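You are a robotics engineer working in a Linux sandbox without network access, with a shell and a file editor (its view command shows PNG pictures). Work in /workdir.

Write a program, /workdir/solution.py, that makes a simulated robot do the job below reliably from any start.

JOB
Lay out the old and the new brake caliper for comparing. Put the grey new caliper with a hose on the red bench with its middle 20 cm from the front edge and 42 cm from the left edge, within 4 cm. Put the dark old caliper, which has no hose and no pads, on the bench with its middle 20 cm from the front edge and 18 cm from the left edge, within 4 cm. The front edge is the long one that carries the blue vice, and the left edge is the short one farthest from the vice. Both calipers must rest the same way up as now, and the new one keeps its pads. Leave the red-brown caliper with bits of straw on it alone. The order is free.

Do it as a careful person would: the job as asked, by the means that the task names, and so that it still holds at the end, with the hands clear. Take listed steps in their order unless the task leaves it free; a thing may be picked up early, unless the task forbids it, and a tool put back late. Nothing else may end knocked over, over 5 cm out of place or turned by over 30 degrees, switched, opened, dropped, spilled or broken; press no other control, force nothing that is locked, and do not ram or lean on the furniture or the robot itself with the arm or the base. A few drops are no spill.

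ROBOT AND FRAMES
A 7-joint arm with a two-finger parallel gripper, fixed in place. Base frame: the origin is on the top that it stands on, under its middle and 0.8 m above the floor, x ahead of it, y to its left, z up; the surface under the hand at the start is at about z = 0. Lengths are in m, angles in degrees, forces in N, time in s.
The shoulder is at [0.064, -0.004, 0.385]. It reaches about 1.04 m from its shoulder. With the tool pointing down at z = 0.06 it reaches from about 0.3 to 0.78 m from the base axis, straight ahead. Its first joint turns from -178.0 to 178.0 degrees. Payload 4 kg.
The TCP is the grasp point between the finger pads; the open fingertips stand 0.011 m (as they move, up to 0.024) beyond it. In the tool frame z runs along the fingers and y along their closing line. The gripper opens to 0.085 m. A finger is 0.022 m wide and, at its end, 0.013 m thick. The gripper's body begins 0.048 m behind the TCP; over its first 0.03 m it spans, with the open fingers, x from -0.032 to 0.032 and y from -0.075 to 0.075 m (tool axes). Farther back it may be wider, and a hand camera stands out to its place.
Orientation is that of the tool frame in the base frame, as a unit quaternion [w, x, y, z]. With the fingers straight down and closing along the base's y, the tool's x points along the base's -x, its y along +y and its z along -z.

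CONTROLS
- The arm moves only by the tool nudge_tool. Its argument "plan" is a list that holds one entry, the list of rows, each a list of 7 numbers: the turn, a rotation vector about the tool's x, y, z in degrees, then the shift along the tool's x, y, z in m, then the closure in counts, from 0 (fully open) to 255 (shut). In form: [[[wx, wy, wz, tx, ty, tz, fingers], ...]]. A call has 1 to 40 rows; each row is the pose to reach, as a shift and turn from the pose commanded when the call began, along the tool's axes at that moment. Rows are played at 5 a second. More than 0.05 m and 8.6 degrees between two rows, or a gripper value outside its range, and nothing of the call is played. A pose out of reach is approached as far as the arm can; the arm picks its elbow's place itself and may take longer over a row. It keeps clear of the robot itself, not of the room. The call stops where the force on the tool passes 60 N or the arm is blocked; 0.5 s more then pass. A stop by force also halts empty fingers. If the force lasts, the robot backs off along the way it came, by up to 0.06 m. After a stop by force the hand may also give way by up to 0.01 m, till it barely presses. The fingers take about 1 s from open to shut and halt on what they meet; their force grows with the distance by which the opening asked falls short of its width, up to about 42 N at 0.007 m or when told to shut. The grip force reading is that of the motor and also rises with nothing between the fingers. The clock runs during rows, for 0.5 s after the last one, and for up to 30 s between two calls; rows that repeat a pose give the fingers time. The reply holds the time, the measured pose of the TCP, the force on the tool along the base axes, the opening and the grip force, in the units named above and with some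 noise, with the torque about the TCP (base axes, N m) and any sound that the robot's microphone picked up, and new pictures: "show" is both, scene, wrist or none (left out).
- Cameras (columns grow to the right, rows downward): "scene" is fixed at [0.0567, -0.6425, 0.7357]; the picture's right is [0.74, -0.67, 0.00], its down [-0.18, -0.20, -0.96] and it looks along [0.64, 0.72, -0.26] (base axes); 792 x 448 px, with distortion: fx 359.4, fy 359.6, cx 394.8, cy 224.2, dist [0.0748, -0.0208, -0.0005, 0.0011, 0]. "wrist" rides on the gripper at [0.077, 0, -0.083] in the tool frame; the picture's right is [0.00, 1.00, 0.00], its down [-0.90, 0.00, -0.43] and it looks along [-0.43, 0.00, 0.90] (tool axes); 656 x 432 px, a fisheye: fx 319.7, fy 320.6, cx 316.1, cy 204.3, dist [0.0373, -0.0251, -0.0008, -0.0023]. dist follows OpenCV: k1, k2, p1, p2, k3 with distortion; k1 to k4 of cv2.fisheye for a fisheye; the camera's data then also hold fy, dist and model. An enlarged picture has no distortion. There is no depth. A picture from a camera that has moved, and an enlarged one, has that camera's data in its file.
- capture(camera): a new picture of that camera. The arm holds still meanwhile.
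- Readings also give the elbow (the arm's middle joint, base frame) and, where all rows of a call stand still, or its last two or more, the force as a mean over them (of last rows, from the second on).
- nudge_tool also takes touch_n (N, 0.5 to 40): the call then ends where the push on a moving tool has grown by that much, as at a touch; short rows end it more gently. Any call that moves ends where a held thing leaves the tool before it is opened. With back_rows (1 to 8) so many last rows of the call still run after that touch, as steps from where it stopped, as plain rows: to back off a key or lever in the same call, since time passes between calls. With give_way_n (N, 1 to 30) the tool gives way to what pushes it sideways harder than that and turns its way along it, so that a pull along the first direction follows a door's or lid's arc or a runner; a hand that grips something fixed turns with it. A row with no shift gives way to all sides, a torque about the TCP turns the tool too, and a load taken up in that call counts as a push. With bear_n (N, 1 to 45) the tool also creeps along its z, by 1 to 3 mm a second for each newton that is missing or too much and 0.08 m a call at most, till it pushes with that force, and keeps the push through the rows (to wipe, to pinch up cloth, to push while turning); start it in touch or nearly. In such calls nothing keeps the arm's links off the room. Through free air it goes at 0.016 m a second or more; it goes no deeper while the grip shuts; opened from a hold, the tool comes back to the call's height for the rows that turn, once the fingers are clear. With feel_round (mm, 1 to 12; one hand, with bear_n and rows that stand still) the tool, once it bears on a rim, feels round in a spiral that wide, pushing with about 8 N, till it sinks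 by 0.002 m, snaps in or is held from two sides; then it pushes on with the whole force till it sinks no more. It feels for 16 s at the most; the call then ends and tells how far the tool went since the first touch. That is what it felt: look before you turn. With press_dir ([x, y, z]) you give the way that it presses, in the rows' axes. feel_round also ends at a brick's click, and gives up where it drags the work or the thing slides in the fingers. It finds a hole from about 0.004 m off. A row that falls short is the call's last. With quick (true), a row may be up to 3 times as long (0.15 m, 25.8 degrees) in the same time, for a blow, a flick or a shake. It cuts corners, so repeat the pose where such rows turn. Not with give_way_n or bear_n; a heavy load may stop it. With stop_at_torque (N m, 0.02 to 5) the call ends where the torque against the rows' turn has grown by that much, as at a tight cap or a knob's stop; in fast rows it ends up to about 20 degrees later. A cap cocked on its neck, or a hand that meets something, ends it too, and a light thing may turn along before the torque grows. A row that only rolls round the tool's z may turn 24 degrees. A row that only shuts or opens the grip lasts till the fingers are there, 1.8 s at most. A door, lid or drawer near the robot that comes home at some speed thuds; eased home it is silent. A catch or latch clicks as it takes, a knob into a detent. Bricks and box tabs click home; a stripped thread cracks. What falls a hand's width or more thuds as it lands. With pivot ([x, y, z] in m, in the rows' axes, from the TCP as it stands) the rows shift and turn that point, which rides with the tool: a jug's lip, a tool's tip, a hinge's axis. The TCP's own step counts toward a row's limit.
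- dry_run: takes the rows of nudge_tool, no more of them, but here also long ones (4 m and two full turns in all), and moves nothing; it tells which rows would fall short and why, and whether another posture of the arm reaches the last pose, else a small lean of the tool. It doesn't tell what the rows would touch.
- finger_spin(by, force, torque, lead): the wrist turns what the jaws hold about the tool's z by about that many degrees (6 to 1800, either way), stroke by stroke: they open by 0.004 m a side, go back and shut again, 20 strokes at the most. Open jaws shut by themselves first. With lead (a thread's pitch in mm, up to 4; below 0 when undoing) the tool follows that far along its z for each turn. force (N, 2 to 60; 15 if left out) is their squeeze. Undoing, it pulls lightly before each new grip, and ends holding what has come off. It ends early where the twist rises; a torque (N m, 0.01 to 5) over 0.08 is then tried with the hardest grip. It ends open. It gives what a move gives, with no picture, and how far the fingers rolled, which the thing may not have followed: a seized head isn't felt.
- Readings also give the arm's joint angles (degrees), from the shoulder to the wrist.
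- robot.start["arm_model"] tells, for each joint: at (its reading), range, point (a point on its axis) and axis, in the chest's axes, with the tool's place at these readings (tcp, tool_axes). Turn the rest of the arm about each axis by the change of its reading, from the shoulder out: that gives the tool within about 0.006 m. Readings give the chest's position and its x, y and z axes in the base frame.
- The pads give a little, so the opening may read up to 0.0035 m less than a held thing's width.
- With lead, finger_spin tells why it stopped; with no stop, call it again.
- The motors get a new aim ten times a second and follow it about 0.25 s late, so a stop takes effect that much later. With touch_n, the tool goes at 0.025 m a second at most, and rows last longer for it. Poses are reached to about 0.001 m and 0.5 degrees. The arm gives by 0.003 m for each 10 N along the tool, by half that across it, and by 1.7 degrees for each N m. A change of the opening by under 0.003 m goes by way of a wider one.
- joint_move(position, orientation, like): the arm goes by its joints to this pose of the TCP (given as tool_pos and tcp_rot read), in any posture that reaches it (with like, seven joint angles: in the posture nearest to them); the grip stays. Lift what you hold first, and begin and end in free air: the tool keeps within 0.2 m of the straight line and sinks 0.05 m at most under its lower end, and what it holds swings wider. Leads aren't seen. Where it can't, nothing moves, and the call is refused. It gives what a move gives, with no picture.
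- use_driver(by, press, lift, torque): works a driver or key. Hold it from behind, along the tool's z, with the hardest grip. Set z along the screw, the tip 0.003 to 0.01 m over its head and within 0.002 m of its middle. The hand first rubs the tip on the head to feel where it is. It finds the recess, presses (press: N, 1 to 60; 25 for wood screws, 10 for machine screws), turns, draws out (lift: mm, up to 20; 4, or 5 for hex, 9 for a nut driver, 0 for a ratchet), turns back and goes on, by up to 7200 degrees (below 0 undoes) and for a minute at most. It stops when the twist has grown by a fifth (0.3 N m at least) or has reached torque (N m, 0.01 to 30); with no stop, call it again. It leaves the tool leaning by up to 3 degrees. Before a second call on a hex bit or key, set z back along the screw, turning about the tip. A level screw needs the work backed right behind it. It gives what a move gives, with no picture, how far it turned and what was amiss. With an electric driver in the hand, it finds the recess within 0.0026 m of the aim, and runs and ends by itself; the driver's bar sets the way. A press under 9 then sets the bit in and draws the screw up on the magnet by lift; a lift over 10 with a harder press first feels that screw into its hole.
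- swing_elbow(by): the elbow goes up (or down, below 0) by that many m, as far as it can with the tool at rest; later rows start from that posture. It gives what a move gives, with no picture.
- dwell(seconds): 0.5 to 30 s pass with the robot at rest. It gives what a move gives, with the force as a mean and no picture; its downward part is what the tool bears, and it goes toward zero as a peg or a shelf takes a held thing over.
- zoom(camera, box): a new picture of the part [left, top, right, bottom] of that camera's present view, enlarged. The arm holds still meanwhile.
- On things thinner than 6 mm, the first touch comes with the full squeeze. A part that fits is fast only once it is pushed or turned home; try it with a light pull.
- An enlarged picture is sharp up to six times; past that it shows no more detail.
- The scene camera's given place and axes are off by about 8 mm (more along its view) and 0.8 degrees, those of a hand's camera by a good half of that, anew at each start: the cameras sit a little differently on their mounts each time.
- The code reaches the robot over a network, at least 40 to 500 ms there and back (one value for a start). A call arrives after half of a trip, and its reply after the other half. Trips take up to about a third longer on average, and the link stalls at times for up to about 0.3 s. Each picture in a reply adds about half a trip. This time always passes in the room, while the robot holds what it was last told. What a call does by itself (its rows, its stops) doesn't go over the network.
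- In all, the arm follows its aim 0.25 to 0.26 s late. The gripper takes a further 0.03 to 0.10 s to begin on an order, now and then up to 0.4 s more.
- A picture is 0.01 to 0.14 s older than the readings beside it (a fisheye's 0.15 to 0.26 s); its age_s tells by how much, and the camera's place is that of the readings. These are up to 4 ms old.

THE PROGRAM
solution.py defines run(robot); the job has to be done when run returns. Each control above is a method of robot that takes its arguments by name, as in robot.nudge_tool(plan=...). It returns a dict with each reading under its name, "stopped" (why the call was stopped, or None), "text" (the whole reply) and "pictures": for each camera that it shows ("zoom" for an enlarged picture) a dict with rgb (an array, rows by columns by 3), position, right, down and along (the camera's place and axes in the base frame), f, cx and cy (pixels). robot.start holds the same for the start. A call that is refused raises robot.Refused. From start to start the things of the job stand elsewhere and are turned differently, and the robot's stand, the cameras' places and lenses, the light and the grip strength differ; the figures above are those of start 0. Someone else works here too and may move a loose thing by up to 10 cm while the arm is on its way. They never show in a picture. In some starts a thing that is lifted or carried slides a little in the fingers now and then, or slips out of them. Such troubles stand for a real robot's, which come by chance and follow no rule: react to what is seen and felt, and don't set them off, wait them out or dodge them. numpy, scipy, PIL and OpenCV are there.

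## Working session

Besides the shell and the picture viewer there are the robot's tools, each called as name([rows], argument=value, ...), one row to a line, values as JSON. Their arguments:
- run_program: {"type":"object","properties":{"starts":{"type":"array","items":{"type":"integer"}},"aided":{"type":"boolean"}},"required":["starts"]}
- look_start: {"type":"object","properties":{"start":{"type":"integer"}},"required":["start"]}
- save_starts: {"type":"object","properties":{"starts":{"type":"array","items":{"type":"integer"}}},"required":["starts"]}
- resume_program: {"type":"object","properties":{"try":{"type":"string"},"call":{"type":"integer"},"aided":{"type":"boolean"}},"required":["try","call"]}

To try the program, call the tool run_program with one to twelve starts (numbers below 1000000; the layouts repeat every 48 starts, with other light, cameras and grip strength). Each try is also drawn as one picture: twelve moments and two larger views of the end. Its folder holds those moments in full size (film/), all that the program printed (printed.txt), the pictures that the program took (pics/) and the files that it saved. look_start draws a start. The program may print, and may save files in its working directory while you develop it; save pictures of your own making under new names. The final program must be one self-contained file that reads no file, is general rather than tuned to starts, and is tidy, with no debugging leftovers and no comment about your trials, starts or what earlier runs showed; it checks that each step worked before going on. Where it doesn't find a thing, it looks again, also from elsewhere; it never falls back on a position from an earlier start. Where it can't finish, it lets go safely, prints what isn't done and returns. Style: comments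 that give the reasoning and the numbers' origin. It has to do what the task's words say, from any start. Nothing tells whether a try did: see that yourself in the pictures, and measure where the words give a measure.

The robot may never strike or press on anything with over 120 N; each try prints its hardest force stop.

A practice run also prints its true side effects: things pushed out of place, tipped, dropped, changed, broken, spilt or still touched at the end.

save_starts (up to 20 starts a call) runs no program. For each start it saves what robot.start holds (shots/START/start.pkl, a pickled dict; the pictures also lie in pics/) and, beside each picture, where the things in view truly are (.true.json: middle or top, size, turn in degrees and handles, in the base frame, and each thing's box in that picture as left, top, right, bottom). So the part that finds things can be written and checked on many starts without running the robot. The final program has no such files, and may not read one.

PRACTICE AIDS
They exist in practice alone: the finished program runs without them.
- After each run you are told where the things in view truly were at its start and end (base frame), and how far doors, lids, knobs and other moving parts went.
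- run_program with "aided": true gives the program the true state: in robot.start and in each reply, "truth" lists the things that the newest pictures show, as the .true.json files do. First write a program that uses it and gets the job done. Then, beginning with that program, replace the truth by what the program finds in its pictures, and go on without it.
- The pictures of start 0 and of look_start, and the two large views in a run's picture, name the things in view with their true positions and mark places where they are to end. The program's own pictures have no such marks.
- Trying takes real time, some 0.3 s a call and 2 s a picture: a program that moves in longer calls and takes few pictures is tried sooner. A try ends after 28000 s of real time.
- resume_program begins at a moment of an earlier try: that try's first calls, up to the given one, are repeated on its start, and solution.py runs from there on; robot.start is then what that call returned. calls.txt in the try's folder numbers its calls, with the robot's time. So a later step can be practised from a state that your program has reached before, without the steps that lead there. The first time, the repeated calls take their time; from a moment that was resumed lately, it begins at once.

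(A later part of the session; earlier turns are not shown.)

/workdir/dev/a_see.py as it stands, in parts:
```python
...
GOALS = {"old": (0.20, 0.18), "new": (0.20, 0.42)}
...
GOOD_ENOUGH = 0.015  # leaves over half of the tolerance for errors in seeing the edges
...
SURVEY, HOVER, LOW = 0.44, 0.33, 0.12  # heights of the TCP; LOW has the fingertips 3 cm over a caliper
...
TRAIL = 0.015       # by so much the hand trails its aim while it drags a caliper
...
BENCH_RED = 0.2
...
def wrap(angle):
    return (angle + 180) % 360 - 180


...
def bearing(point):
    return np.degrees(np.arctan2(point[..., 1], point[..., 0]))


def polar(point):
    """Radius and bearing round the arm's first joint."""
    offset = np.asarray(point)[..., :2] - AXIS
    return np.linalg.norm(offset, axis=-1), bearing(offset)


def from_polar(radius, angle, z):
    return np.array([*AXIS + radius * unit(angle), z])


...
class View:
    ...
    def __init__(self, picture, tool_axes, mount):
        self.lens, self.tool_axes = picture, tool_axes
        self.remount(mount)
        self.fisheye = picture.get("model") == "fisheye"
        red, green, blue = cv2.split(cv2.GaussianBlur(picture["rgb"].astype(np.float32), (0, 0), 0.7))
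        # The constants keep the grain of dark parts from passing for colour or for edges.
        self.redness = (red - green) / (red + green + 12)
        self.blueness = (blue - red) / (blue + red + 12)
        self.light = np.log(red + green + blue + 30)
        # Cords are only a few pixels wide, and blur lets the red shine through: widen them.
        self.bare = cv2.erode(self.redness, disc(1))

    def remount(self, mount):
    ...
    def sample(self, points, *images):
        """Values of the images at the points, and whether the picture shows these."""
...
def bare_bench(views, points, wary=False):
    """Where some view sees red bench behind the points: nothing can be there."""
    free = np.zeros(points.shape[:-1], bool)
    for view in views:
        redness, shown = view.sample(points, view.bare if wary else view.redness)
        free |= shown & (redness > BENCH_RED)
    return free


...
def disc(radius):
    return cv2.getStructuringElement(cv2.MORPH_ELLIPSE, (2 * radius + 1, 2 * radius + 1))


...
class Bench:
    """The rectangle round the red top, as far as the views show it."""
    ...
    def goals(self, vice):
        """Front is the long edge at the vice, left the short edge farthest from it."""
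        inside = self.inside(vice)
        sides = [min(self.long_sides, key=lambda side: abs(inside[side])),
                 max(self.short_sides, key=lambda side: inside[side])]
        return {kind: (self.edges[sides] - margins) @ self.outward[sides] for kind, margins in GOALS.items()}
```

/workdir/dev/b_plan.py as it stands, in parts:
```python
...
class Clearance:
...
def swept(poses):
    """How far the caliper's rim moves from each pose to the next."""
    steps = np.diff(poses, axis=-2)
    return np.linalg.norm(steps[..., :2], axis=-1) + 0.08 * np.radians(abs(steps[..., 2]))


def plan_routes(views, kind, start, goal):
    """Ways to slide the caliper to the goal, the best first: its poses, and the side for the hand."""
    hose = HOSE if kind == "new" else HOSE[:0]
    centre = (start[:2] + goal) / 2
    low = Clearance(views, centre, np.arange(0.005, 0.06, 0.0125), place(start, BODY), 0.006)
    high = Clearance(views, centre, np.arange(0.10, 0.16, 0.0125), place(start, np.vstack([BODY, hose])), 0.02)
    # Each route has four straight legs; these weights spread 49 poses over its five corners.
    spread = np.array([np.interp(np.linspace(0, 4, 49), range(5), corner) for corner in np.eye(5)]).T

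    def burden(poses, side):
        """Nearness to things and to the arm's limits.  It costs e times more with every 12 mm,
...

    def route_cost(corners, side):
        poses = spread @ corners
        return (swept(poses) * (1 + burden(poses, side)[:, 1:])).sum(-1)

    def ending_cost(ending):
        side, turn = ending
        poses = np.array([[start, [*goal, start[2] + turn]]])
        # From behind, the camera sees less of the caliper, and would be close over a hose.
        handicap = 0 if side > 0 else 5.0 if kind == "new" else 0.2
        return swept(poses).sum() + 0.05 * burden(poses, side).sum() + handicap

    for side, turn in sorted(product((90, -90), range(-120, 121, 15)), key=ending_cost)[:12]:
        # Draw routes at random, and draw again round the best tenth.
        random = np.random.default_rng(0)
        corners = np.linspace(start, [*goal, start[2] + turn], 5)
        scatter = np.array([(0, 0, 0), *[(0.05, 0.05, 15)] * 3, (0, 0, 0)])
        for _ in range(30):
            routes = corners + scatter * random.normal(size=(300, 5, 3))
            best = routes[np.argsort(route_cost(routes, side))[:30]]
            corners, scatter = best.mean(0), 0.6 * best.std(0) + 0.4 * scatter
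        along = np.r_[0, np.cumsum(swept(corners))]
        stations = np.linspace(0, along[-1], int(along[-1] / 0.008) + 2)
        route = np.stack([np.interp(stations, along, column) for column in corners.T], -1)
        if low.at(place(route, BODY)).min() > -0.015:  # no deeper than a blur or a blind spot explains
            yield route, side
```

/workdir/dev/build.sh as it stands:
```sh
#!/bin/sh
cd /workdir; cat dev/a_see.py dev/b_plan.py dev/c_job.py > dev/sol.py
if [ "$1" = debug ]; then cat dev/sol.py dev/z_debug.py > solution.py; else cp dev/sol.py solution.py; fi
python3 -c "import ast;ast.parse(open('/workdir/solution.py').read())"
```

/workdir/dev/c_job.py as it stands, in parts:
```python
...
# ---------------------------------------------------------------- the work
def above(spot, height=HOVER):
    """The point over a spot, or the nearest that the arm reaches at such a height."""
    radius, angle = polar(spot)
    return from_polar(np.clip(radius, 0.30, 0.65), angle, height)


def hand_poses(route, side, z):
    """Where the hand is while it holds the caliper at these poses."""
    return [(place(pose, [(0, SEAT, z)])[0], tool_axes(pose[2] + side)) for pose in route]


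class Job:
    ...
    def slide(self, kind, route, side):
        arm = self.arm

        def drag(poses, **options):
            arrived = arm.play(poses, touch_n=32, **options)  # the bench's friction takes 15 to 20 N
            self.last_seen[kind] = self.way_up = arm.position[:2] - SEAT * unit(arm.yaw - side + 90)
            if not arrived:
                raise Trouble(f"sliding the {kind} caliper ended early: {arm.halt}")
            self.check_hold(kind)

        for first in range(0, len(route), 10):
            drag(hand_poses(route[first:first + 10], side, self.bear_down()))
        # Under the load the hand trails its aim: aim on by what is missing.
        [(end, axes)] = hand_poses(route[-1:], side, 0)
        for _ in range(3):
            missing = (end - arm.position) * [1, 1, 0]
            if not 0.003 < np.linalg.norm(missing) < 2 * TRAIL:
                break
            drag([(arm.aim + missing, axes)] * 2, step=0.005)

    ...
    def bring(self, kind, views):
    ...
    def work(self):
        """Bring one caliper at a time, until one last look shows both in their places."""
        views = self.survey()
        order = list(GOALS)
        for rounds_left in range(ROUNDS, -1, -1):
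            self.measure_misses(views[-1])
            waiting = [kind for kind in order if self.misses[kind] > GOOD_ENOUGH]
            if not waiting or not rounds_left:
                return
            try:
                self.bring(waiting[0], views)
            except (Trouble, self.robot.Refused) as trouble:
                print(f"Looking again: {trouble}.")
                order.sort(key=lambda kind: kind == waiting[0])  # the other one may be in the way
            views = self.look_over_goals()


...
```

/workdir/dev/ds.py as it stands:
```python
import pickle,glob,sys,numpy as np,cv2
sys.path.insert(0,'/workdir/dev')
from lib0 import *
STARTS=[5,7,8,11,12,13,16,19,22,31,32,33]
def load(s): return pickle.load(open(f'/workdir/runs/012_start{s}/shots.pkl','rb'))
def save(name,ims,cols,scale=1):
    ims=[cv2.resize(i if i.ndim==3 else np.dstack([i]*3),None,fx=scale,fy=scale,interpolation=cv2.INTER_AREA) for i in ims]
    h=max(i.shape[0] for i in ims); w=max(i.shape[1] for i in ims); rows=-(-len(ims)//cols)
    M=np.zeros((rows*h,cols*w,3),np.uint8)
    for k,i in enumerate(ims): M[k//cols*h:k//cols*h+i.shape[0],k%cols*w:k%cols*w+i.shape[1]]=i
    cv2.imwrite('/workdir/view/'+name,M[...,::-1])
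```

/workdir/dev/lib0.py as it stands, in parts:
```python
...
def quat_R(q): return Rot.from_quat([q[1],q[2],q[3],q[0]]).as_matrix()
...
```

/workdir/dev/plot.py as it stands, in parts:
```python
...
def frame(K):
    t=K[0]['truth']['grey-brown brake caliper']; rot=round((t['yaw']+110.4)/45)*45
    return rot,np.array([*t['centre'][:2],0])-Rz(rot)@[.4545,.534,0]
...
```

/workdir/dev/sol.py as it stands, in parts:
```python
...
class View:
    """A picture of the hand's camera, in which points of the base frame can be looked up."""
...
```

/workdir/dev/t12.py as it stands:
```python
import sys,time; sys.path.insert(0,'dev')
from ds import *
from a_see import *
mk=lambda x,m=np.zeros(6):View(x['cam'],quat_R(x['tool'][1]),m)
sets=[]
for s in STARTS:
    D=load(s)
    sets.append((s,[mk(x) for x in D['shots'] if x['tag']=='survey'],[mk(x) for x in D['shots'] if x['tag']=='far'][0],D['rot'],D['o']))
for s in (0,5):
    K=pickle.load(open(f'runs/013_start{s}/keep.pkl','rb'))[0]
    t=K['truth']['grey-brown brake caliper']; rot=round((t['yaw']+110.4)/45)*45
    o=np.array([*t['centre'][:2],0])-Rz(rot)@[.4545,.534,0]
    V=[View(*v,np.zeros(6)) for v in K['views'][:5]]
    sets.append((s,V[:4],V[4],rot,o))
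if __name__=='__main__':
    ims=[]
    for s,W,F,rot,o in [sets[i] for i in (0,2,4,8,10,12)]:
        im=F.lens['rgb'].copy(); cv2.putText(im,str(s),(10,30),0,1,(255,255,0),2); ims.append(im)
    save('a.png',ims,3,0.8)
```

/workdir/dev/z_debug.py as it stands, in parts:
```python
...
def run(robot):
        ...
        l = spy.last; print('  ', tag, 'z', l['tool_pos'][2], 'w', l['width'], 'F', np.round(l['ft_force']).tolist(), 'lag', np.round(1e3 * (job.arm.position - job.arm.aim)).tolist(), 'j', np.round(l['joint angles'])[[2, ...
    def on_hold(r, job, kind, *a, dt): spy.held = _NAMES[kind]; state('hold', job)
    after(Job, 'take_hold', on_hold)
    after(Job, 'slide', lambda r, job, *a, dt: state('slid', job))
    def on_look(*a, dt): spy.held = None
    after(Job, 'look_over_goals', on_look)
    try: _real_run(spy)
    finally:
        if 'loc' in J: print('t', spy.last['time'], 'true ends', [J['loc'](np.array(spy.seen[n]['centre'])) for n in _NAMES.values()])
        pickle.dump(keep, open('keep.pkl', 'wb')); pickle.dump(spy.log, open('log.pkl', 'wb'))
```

```bash
cd /workdir && cat > dev/log.py <<'E'
import sys,pickle; sys.path.insert(0,'/workdir/dev')
from plot import *
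d=sys.argv[1]; K=pickle.load(open(d+'/keep.pkl','rb')); L=pickle.load(open(d+'/log.pkl','rb')); rot,o=frame(K)
t0,t1=map(float,sys.argv[2:4])
for held,t,p,q,F,T,w,j,seen in L:
    if t0<=t<=t1:
        R=quat_R(q); yaw=bearing(R[:,1])-90; s=''
        if held and held in seen:
            c,y,tilt=seen[held]; rel=Rz(-y)@(np.array(p)-c); s='seat %s dyaw %.0f tilt %s'%(np.round(rel[:2]*1e3).astype(int).tolist(),wrap(yaw-y),tilt)
        print(t,np.round((np.array(p)-o)@Rz(rot),3).tolist(),'yaw %.0f lean %.1f'%(wrap(yaw-rot),np.degrees(np.arccos(-R[2,2]))),'F',np.round(np.array(F)@Rz(rot)).astype(int).tolist(),'Tz',T[2],'w',w,s)
E
python3 dev/log.py runs/017_start33 95 122; echo; python3 dev/log.py runs/017_start33 170 215; python3 dev/plot.py runs/017_start33 2
```

```text
95.1 [0.219, 0.559, 0.12] yaw -174 lean 0.2 F [0, 1, 0] Tz 0.01 w 0.0767 
97.8 [0.189, 0.555, 0.091] yaw -174 lean 0.3 F [0, 0, 0] Tz -0.01 w 0.0767 
99.9 [0.189, 0.557, 0.063] yaw -174 lean 0.3 F [-1, -1, 0] Tz 0.01 w 0.0851 
101.7 [0.189, 0.557, 0.065] yaw -174 lean 0.2 F [-2, -7, 16] Tz 0.13 w 0.0616 
102.7 [0.189, 0.557, 0.065] yaw -174 lean 0.1 F [-2, -5, 19] Tz -0.04 w 0.0616 
106.3 [0.128, 0.546, 0.066] yaw -175 lean 1.3 F [11, 3, 16] Tz 0.0 w 0.0608 seat [0, 48] dyaw 89 tilt 0
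109.0 [0.081, 0.554, 0.065] yaw 164 lean 1.2 F [10, -2, 13] Tz -0.06 w 0.0608 seat [1, 61] dyaw 87 tilt 0
112.0 [0.028, 0.578, 0.063] yaw 155 lean 1.1 F [7, -4, 13] Tz -0.02 w 0.0585 seat [0, 75] dyaw 91 tilt 6
113.3 [0.019, 0.577, 0.059] yaw 156 lean 0.6 F [1, -1, -1] Tz 0.0 w 0.0561 seat [-4, 85] dyaw 91 tilt 0
114.3 [0.019, 0.577, 0.06] yaw 156 lean 0.6 F [0, 0, -1] Tz -0.04 w 0.0561 seat [-3, 85] dyaw 91 tilt 0
115.9 [0.02, 0.578, 0.061] yaw 156 lean 0.6 F [0, 0, 1] Tz -0.02 w 0.0758 seat [-2, 84] dyaw 91 tilt 0
117.1 [0.02, 0.58, 0.102] yaw 156 lean 0.2 F [-1, 1, -1] Tz -0.02 w 0.0758 seat [-1, 84] dyaw 91 tilt 0
119.3 [0.049, 0.562, 0.33] yaw 156 lean 0.2 F [0, 1, 1] Tz -0.01 w 0.0758 seat [-5, 51] dyaw 91 tilt 0
121.1 [0.052, 0.445, 0.359] yaw -173 lean 0.3 F [0, -1, 1] Tz -0.02 w 0.0847 seat [-110, -1] dyaw 122 tilt 0

174.9 [0.453, 0.534, 0.121] yaw -21 lean 0.1 F [-1, 0, 0] Tz 0.0 w 0.076 
177.8 [0.484, 0.523, 0.09] yaw -20 lean 0.1 F [1, 0, 0] Tz -0.02 w 0.076 
180.0 [0.484, 0.524, 0.064] yaw -20 lean 0.2 F [0, -1, 2] Tz 0.02 w 0.076 
181.8 [0.484, 0.524, 0.066] yaw -21 lean 0.5 F [-6, -5, 17] Tz -0.04 w 0.0611 
182.8 [0.484, 0.524, 0.066] yaw -21 lean 0.5 F [-4, -5, 17] Tz -0.02 w 0.0613 
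186.5 [0.423, 0.521, 0.068] yaw -22 lean 1.5 F [13, 0, 13] Tz -0.24 w 0.0599 seat [1, 27] dyaw 90 tilt 0
189.7 [0.367, 0.506, 0.067] yaw -13 lean 2.0 F [7, 10, 12] Tz -0.49 w 0.0599 seat [1, 28] dyaw 91 tilt 0
192.3 [0.336, 0.468, 0.068] yaw 4 lean 2.4 F [7, 9, 17] Tz -0.37 w 0.0603 seat [2, 28] dyaw 92 tilt 0
195.1 [0.298, 0.432, 0.067] yaw 18 lean 2.1 F [10, 9, 20] Tz -0.49 w 0.0599 seat [1, 27] dyaw 90 tilt 0
198.4 [0.236, 0.4, 0.067] yaw 27 lean 1.6 F [10, 7, 19] Tz -0.03 w 0.0605 seat [1, 26] dyaw 90 tilt 0
201.9 [0.174, 0.373, 0.067] yaw 38 lean 0.5 F [-7, -1, 4] Tz 0.17 w 0.0605 seat [1, 27] dyaw 90 tilt 0
202.9 [0.174, 0.373, 0.067] yaw 38 lean 0.5 F [-8, -2, 5] Tz 0.2 w 0.0605 seat [1, 27] dyaw 90 tilt 0
205.1 [0.174, 0.373, 0.067] yaw 38 lean 0.5 F [1, 1, 1] Tz 0.01 w 0.0757 seat [1, 27] dyaw 90 tilt 0
206.1 [0.177, 0.374, 0.1] yaw 37 lean 0.5 F [-1, 0, 0] Tz 0.0 w 0.0757 seat [2, 30] dyaw 89 tilt 0
208.6 [0.155, 0.387, 0.33] yaw 37 lean 0.2 F [0, 1, 0] Tz -0.01 w 0.0757 seat [-22, 21] dyaw 89 tilt 0
210.7 [0.052, 0.444, 0.359] yaw 7 lean 0.0 F [0, -1, 0] Tz 0.01 w 0.0853 seat [-130, -25] dyaw 59 tilt 0
90 [[0.452, 0.534, -110.616], [0.389, 0.53, -110.601], [0.336, 0.516, -106.704], [0.311, 0.478, -93.557], [0.286, 0.44, -80.411], [0.252, 0.406, -69.834], [0.205, 0.379, -62.846], [0.159, 0.352, -55.857], [0.116, 0.339, -42.379], [0.073, 0.329, -27.87]]
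```

View /workdir/view/a.png

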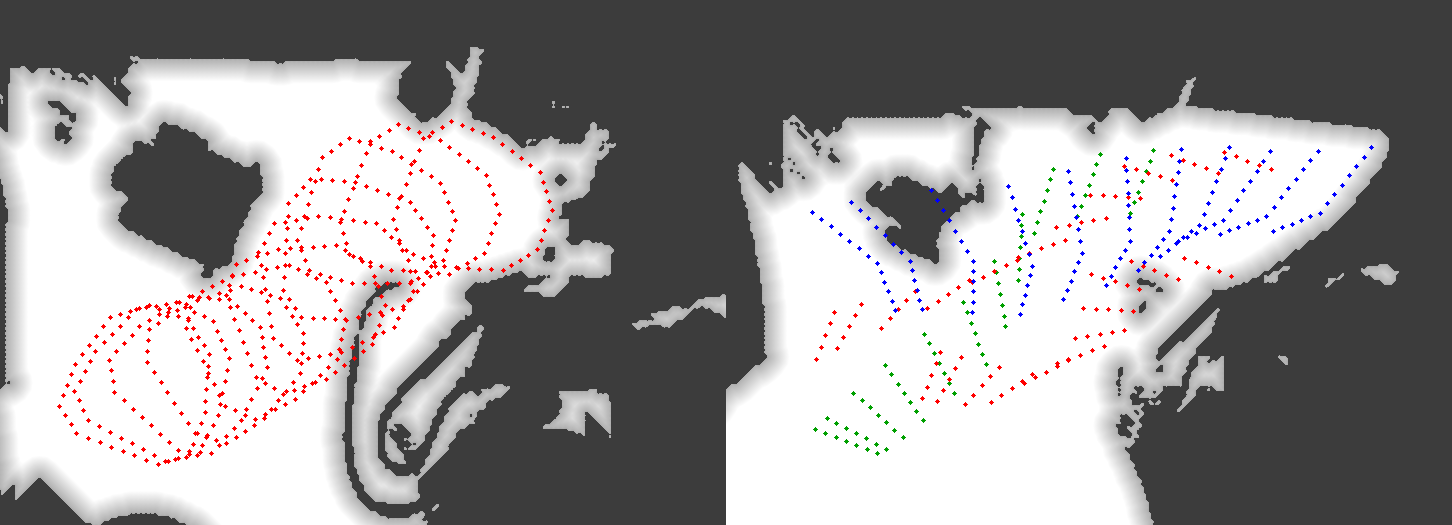

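```bash
cd /workdir && python3 - <<'E'
import pickle,numpy as np
for d,t0,t1 in (('runs/017_start33',160,211),('runs/017_start5',180,215),('runs/017_start33',305,330)):
    for held,t,p,q,F,T,w,j,seen in pickle.load(open(d+'/log.pkl','rb')):
        if t0<=t<=t1: print(t,'r %.3f z %.3f'%(np.hypot(p[0]-.06,p[1]),p[2]),np.round(j).astype(int).tolist(),np.round(F).astype(int).tolist())
    print()
E
```

```text
165.4 r 0.569 z 0.328 [17, 40, 24, 65, -16, 78, 119] [0, 0, 0]
174.9 r 0.570 z 0.121 [16, 54, 20, 80, -21, 50, 124] [-1, 0, 0]
177.8 r 0.581 z 0.090 [12, 58, 18, 77, -21, 49, 127] [1, 0, 0]
180.0 r 0.582 z 0.064 [11, 60, 17, 77, -21, 46, 126] [-1, 0, 2]
181.8 r 0.582 z 0.066 [12, 60, 17, 76, -20, 47, 126] [-8, 0, 17]
182.8 r 0.582 z 0.066 [12, 60, 17, 76, -20, 47, 126] [-6, 0, 17]
186.5 r 0.541 z 0.068 [17, 56, 16, 88, -21, 38, 122] [9, -9, 13]
189.7 r 0.496 z 0.067 [20, 52, 13, 99, -20, 30, 128] [12, 2, 12]
192.3 r 0.447 z 0.068 [16, 48, 6, 109, -14, 21, 139] [11, 1, 17]
195.1 r 0.397 z 0.067 [16, 46, 3, 119, -10, 14, 149] [13, 0, 20]
198.4 r 0.339 z 0.067 [21, 44, 2, 129, -7, 6, 149] [12, -2, 19]
201.9 r 0.292 z 0.067 [29, 43, 0, 136, -4, 0, 148] [-5, 4, 4]
202.9 r 0.292 z 0.067 [29, 43, 0, 136, -4, 0, 148] [-7, 4, 5]
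205.1 r 0.292 z 0.067 [29, 43, 0, 136, -4, 0, 148] [1, 0, 1]
206.1 r 0.294 z 0.100 [29, 37, 1, 136, -3, 6, 147] [0, 0, 0]
208.6 r 0.301 z 0.330 [37, 5, 4, 117, 0, 58, 140] [0, 1, 0]
210.7 r 0.353 z 0.359 [53, 9, 2, 106, 0, 65, 91] [-1, 0, 0]

180.6 r 0.636 z 0.066 [41, 67, -16, 60, 18, 56, 101] [-6, -7, 17]
184.6 r 0.599 z 0.069 [45, 61, -16, 73, 19, 46, 93] [11, -2, 16]
188.7 r 0.558 z 0.069 [51, 57, -14, 84, 20, 40, 85] [13, 1, 17]
192.4 r 0.517 z 0.069 [55, 54, -15, 94, 22, 33, 82] [6, 9, 14]
195.6 r 0.461 z 0.069 [55, 50, -15, 106, 26, 25, 87] [6, 10, 20]
198.8 r 0.404 z 0.069 [56, 47, -14, 117, 33, 17, 89] [6, 11, 19]
202.0 r 0.364 z 0.068 [63, 45, -12, 124, 40, 13, 92] [11, 7, 20]
205.3 r 0.329 z 0.068 [74, 44, -9, 130, 47, 8, 92] [9, 7, 16]
207.8 r 0.304 z 0.068 [85, 43, -2, 134, 46, 2, 87] [14, 9, 15]
209.5 r 0.295 z 0.068 [88, 43, 0, 136, 45, 0, 86] [8, 7, 19]
210.7 r 0.295 z 0.068 [88, 43, 0, 136, 45, 0, 86] [1, 7, 16]
212.0 r 0.295 z 0.067 [87, 43, 0, 136, 45, 0, 86] [-7, 6, 18]
213.4 r 0.295 z 0.067 [86, 43, -2, 136, 45, 1, 86] [-1, -3, 18]

306.5 r 0.269 z 0.120 [33, 32, 0, 140, 0, 8, 141] [1, 0, 0]
309.3 r 0.296 z 0.091 [27, 39, -1, 135, 2, 6, 143] [0, 0, 0]
311.4 r 0.296 z 0.064 [28, 44, 0, 135, 2, 1, 142] [0, 0, 1]
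313.1 r 0.296 z 0.065 [28, 44, 0, 135, 3, 1, 142] [-2, -5, 22]
314.2 r 0.296 z 0.065 [28, 44, 0, 135, 3, 1, 142] [-2, -3, 18]
317.6 r 0.285 z 0.066 [40, 44, 1, 138, 3, -2, 140] [12, -7, 15]
320.4 r 0.268 z 0.066 [52, 44, 2, 141, 8, -5, 144] [16, -5, 18]
321.6 r 0.263 z 0.066 [54, 44, 2, 142, 8, -6, 143] [15, 0, 17]
322.6 r 0.263 z 0.065 [52, 44, 1, 141, 8, -5, 143] [0, -3, 19]
324.0 r 0.263 z 0.064 [52, 44, 1, 141, 8, -6, 143] [1, 0, 0]
325.0 r 0.263 z 0.100 [51, 36, 0, 141, 9, 2, 142] [0, 0, 0]
329.1 r 0.301 z 0.330 [10, 9, -50, 116, 8, 59, 139] [1, 0, 0]
```

```bash
cd /workdir && python3 dev/plot.py runs/017_start5 2; python3 dev/log.py runs/017_start5 180 216
```

```text
90 [[0.453, 0.535, -110.518], [0.39, 0.536, -110.512], [0.326, 0.538, -110.506], [0.262, 0.54, -110.499], [0.235, 0.499, -102.04], [0.21, 0.454, -92.885], [0.186, 0.409, -83.73], [0.149, 0.383, -70.988], [0.11, 0.363, -57.327], [0.064, 0.334, -50.526]]
180.6 [0.488, 0.522, 0.066] yaw -21 lean 0.2 F [-6, -7, 17] Tz -0.05 w 0.0611 
184.6 [0.424, 0.527, 0.069] yaw -21 lean 1.3 F [11, -2, 16] Tz -0.12 w 0.0588 seat [0, 27] dyaw 90 tilt 0
188.7 [0.345, 0.53, 0.069] yaw -21 lean 1.7 F [13, 1, 17] Tz -0.04 w 0.0588 seat [1, 28] dyaw 90 tilt 0
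192.4 [0.282, 0.518, 0.069] yaw -16 lean 2.1 F [6, 9, 14] Tz -0.32 w 0.0588 seat [1, 27] dyaw 91 tilt 0
195.6 [0.251, 0.469, 0.069] yaw -5 lean 2.4 F [6, 10, 20] Tz -0.51 w 0.0593 seat [1, 28] dyaw 92 tilt 0
198.8 [0.221, 0.421, 0.069] yaw 6 lean 2.5 F [6, 11, 19] Tz -0.34 w 0.0593 seat [2, 28] dyaw 91 tilt 0
202.0 [0.17, 0.397, 0.068] yaw 23 lean 1.3 F [11, 7, 20] Tz -0.39 w 0.0593 seat [0, 28] dyaw 90 tilt 0
205.3 [0.114, 0.375, 0.068] yaw 39 lean 0.7 F [9, 7, 16] Tz -0.07 w 0.0596 seat [0, 27] dyaw 90 tilt 0
207.8 [0.082, 0.354, 0.068] yaw 39 lean 0.9 F [14, 9, 15] Tz 0.0 w 0.0596 seat [0, 27] dyaw 90 tilt 0
209.5 [0.072, 0.345, 0.068] yaw 39 lean 0.7 F [8, 7, 19] Tz -0.04 w 0.0596 seat [0, 27] dyaw 90 tilt 0
210.7 [0.072, 0.345, 0.068] yaw 39 lean 0.6 F [1, 7, 16] Tz -0.15 w 0.0596 seat [0, 27] dyaw 90 tilt 0
212.0 [0.072, 0.344, 0.067] yaw 39 lean 0.9 F [-7, 6, 18] Tz -0.22 w 0.0598 seat [1, 27] dyaw 90 tilt 0
213.4 [0.072, 0.345, 0.067] yaw 39 lean 0.3 F [-1, -3, 18] Tz -0.12 w 0.0606 seat [0, 27] dyaw 90 tilt 0
215.1 [0.072, 0.346, 0.067] yaw 40 lean 0.3 F [0, -1, 0] Tz 0.03 w 0.0762 seat [0, 28] dyaw 91 tilt 0
```

View /workdir/view/a.png

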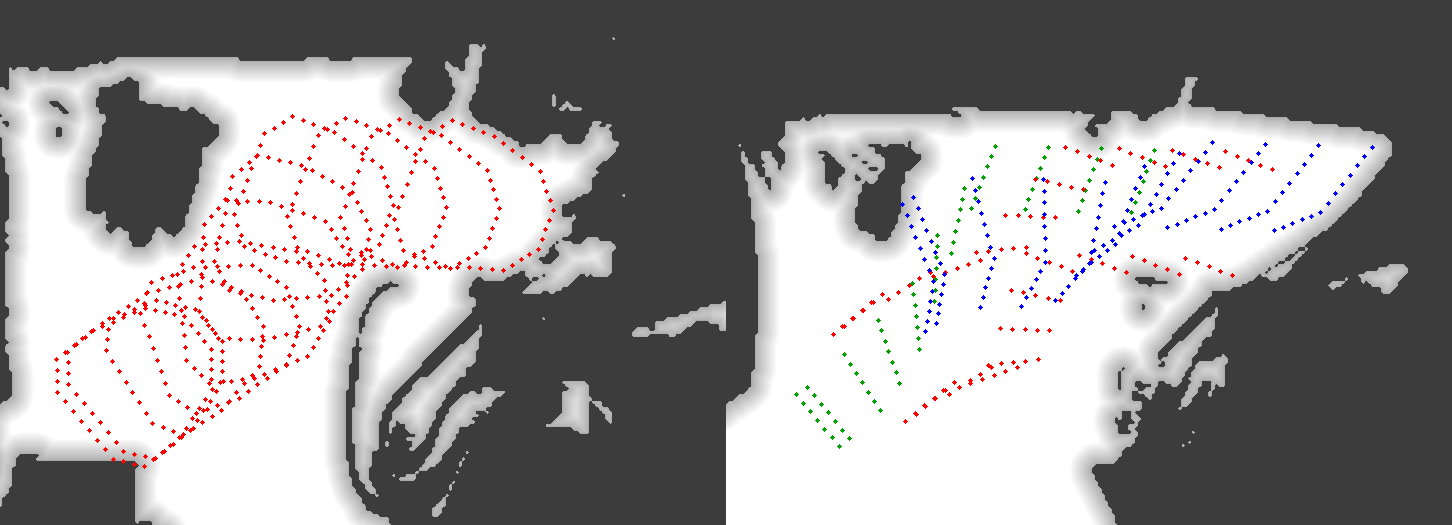

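```bash
cd /workdir && python3 - <<'E'
p='dev/b_plan.py'; s=open(p).read()
s=s.replace('''def plan_routes(''','''def pulled(poses):
    """How far the caliper moves housing first from each pose to the next.

    In all other directions the fingers bear against the housing or its collar.  In this one
    only friction holds, and they creep along the housing by about a fifth of the way."""
    steps, yaws = np.diff(poses, axis=-2), np.radians(poses[..., 1:, 2])
    return np.maximum(steps[..., 1] * np.cos(yaws) - steps[..., 0] * np.sin(yaws), 0)


def plan_routes(''')
s=s.replace('''    def route_cost(corners, side):
        poses = spread @ corners
        return (swept(poses) * (1 + burden(poses, side)[:, 1:])).sum(-1)
''','''    def creep_cost(poses):
        return 10 * np.maximum(pulled(poses).sum(-1) - 0.03, 0)

    def route_cost(corners, side):
        poses = spread @ corners
        return (swept(poses) * (1 + burden(poses, side)[:, 1:])).sum(-1) + creep_cost(poses)
''')
s=s.replace("return swept(poses).sum() + 0.05 * burden(poses, side).sum() + handicap","return (swept(poses) + creep_cost(poses)).sum() + 0.05 * burden(poses, side).sum() + handicap")
s=s.replace('''            yield route, side
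''','''            # The sleeves end 24 mm behind the seat: after 8 cm of pulling, take a new hold.
            yield route[:np.searchsorted(np.cumsum(pulled(route)), 0.08) + 1], side
''')
s=s.replace("*[(0.05, 0.05, 15)] * 3","*[(0.05, 0.05, 20)] * 3")
open(p,'w').write(s)

p='dev/c_job.py'; s=open(p).read()
a=s.index('def above('); b=s.index('def hand_poses')
s=s[:a]+'''def above(spot, height=HOVER):
    """The point over a spot, or the nearest that the arm reaches well at such a height."""
    radius, angle = polar(spot)
    radius = np.clip(radius, 0.30, 0.65)
    # Lower near the base: with the upper arm upright, the elbow is free to swing aside.
    return from_polar(radius, angle, height - 0.7 * max(0.39 - radius, 0))


'''+s[b:]
s=s.replace("if not 0.003 < np.linalg.norm(missing) < 2 * TRAIL:","if not 0.005 < np.linalg.norm(missing) < 2 * TRAIL:")
s=s.replace('''        order = list(GOALS)
''','''        setbacks = dict.fromkeys(GOALS, 0)
''')
s=s.replace("waiting = [kind for kind in order if self.misses[kind] > GOOD_ENOUGH]","waiting = [kind for kind in GOALS if self.misses[kind] > GOOD_ENOUGH]")
s=s.replace('''            try:
                self.bring(waiting[0], views)
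''','''            # The old one goes first and clears the way.  After two setbacks the other has a turn.
            kind = min(waiting, key=lambda kind: setbacks[kind] // 2)
            try:
                self.bring(kind, views)
''')
s=s.replace('''                order.sort(key=lambda kind: kind == waiting[0])  # the other one may be in the way
''','''                setbacks[kind] += 1
''')
open(p,'w').write(s)
p='dev/z_debug.py'; s=open(p).read()
s=s.replace("print('t', spy.last['time'], 'true ends',","print('t', spy.last['time'], 'max j3', max(abs(l[7][2]) for l in spy.log), 'true ends',")
open(p,'w').write(s)
E
dev/build.sh debug; python3 dev/plot.py runs/017_start33 1 replan
```

```text
90 [[0.22, 0.559, 95.916], [0.192, 0.543, 117.564], [0.191, 0.542, 162.295], [0.161, 0.541, -174.285], [0.099, 0.537, -174.116]]
```

View /workdir/view/a.png

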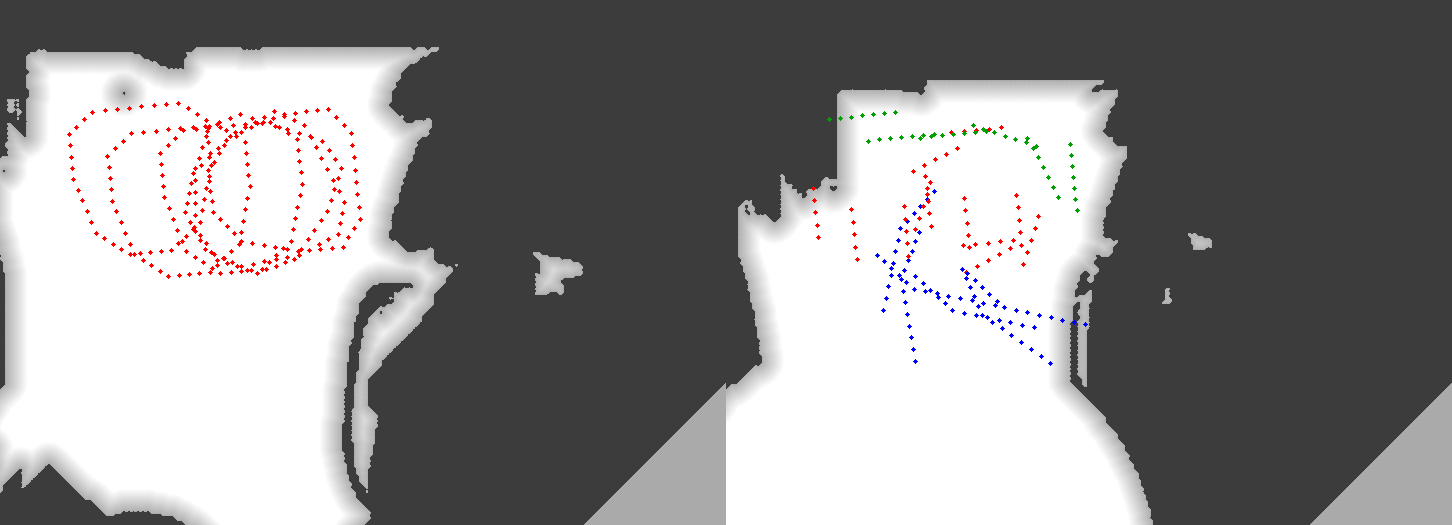

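```bash
cd /workdir && cat > dev/t15.py <<'E'
import sys; sys.path.insert(0,'dev')
from ds import *
from sol import *
ims=[]
for d,i in (('017_start33',5),('017_start33',6),('013_start0',2)):
    K=pickle.load(open(f'runs/{d}/keep.pkl','rb'))[0]
    V=View(*K['views'][i],K['mount']); rgb=V.lens['rgb']; f=cv2.GaussianBlur(rgb.astype(np.float32),(0,0),.7)
    m=np.dstack([255*(V.redness>.2),255*((f[...,0]-f[...,1])>35),0*V.redness]).astype(np.uint8)
    ims+=[rgb,m]
save('a.png',ims,2,.8)
E
python3 dev/t15.py
```

```text
(no output)
```

View /workdir/view/a.png

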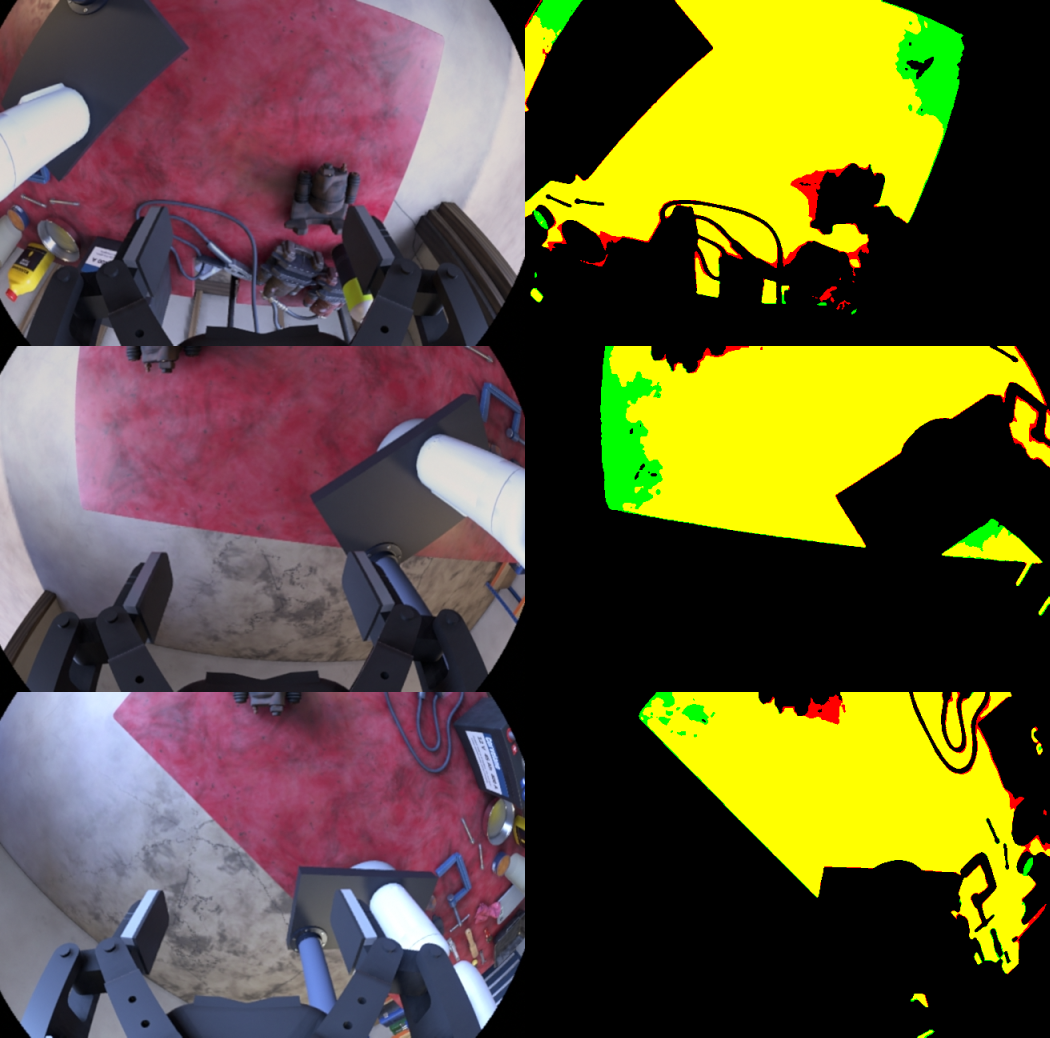

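```bash
cd /workdir && cat > dev/t16.py <<'E'
import sys; sys.path.insert(0,'dev')
from t12 import *
for s,W,F,rot,o in sets:
    def reg(x0,x1,y0,y1):
        X,Y=np.meshgrid(np.arange(x0,x1,.005),np.arange(y0,y1,.005)); P=np.stack([X,Y,0*X],-1)@Rz(rot).T+o
        best=np.full(X.shape,-99.); bestr=best.copy(); L=[]
        for V in W:
            f=cv2.GaussianBlur(V.lens['rgb'].astype(np.float32),(0,0),.7)
            d,r,g,sh=V.sample(P,f[...,0]-f[...,1],V.redness,f[...,0]); best=np.where(sh,np.maximum(best,d),best); bestr=np.where(sh,np.maximum(bestr,r),bestr); L.append(g[sh])
        return best[best>-99],bestr[bestr>-99],np.concatenate(L)
    a,ar,al=reg(-.13,.08,.69,.735); b,br,bl=reg(-.13,.3,.77,.9); c,cr,_=reg(-.3,-.17,.3,.7)
    print(s,'in R-G',np.percentile(a,[2,50]).round(),'ratio',np.percentile(ar,[2,50]).round(2),'R %d'%np.median(al),'| left out',np.percentile(b,[50,99]).round(),'R %d'%np.median(bl),'| front out',np.percentile(c,[50,99]).round(),np.percentile(cr,[99]).round(2))
E
python3 dev/t16.py
```

```text
5 in R-G [ 89. 104.] ratio [0.24 0.28] R 230 | left out [12. 16.] R 253 | front out [15. 19.] [0.06]
7 in R-G [67. 84.] ratio [0.17 0.22] R 244 | left out [0. 1.] R 254 | front out [-5.  3.] [0.01]
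8 in R-G [68. 84.] ratio [0.2  0.25] R 217 | left out [-0.  1.] R 243 | front out [-3.  4.] [0.02]
11 in R-G [52. 65.] ratio [0.15 0.2 ] R 214 | left out [-0.  1.] R 234 | front out [-3.  0.] [0.]
12 in R-G [63. 81.] ratio [0.2  0.26] R 209 | left out [-10.  -7.] R 228 | front out [-3.  4.] [0.02]
13 in R-G [59. 74.] ratio [0.18 0.22] R 212 | left out [-0.  1.] R 233 | front out [-3.  5.] [0.02]
16 in R-G [58. 73.] ratio [0.21 0.27] R 194 | left out [-4.  0.] R 226 | front out [-2.  3.] [0.01]
19 in R-G [49. 61.] ratio [0.16 0.21] R 202 | left out [-14.  -9.] R 219 | front out [-9. -2.] [-0.01]
22 in R-G [75. 92.] ratio [0.23 0.28] R 225 | left out [-0.  1.] R 250 | front out [2. 8.] [0.03]
31 in R-G [42. 60.] ratio [0.11 0.2 ] R 208 | left out [-10.  -6.] R 220 | front out [-7.  0.] [0.]
32 in R-G [47. 59.] ratio [0.17 0.21] R 188 | left out [-8. -4.] R 199 | front out [-5.  1.] [0.01]
33 in R-G [65. 78.] ratio [0.23 0.29] R 171 | left out [3. 8.] R 203 | front out [6. 9.] [0.04]
0 in R-G [45. 69.] ratio [0.12 0.25] R 198 | left out [-10.  -3.] R 222 | front out [-7.  0.] [0.]
5 in R-G [85. 98.] ratio [0.22 0.27] R 236 | left out [ 7. 15.] R 254 | front out [13. 17.] [0.06]
```

```bash
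cd /workdir && python3 - <<'E'
p='dev/a_see.py'; s=open(p).read()
s=s.replace('''        # Cords are only a few pixels wide, and blur lets the red shine through: widen them.
        self.bare = cv2.erode(self.redness, disc(1))
''','''        # Glare adds white, which lowers the ratio but leaves R - G over 40; the floor's is under 20.
        self.bare = np.float32((self.redness > BENCH_RED) | ((red > 150) & (red - green > 33)))
        # Cords are only a few pixels wide, and blur lets the red shine through: widen them.
        self.surely_bare = cv2.erode(self.bare, disc(1))
''')
s=s.replace('''        redness, shown = view.sample(points, view.bare if wary else view.redness)
        free |= shown & (redness > BENCH_RED)''','''        bare, shown = view.sample(points, view.surely_bare if wary else view.bare)
        free |= shown & (bare > 0.5)''')
open(p,'w').write(s)
E
dev/build.sh debug; cat > dev/t17.py <<'E'
import sys; sys.path.insert(0,'dev')
from t12 import *
M=pickle.load(open('dev/mounts.pkl','rb'))
for s in STARTS:
    D=load(s); loc=lambda p:np.round(1e3*((Rz(-D['rot'])@(np.r_[p,0]-D['o']))[:2]-[.05,.57]))
    b=Bench([mk(x,M[s]) for x in D['shots'] if x['tag'] in('survey','far','corner')]); g=b.goals((D['o']+Rz(D['rot'])@[-.1,-.9,0])[:2])
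    print(s,loc(g['old']),end='; ')
E
python3 dev/t17.py
```

```text
5 [0. 0.]; 7 [-1.  0.]; 8 [-1.  2.]; 11 [-2.  1.]; 12 [ 1. -0.]; 13 [-1.  0.]; 16 [1. 1.]; 19 [-2.  0.]; 22 [-6.  0.]; 31 [4. 0.]; 32 [-2.  1.]; 33 [-1.  1.]; 
```

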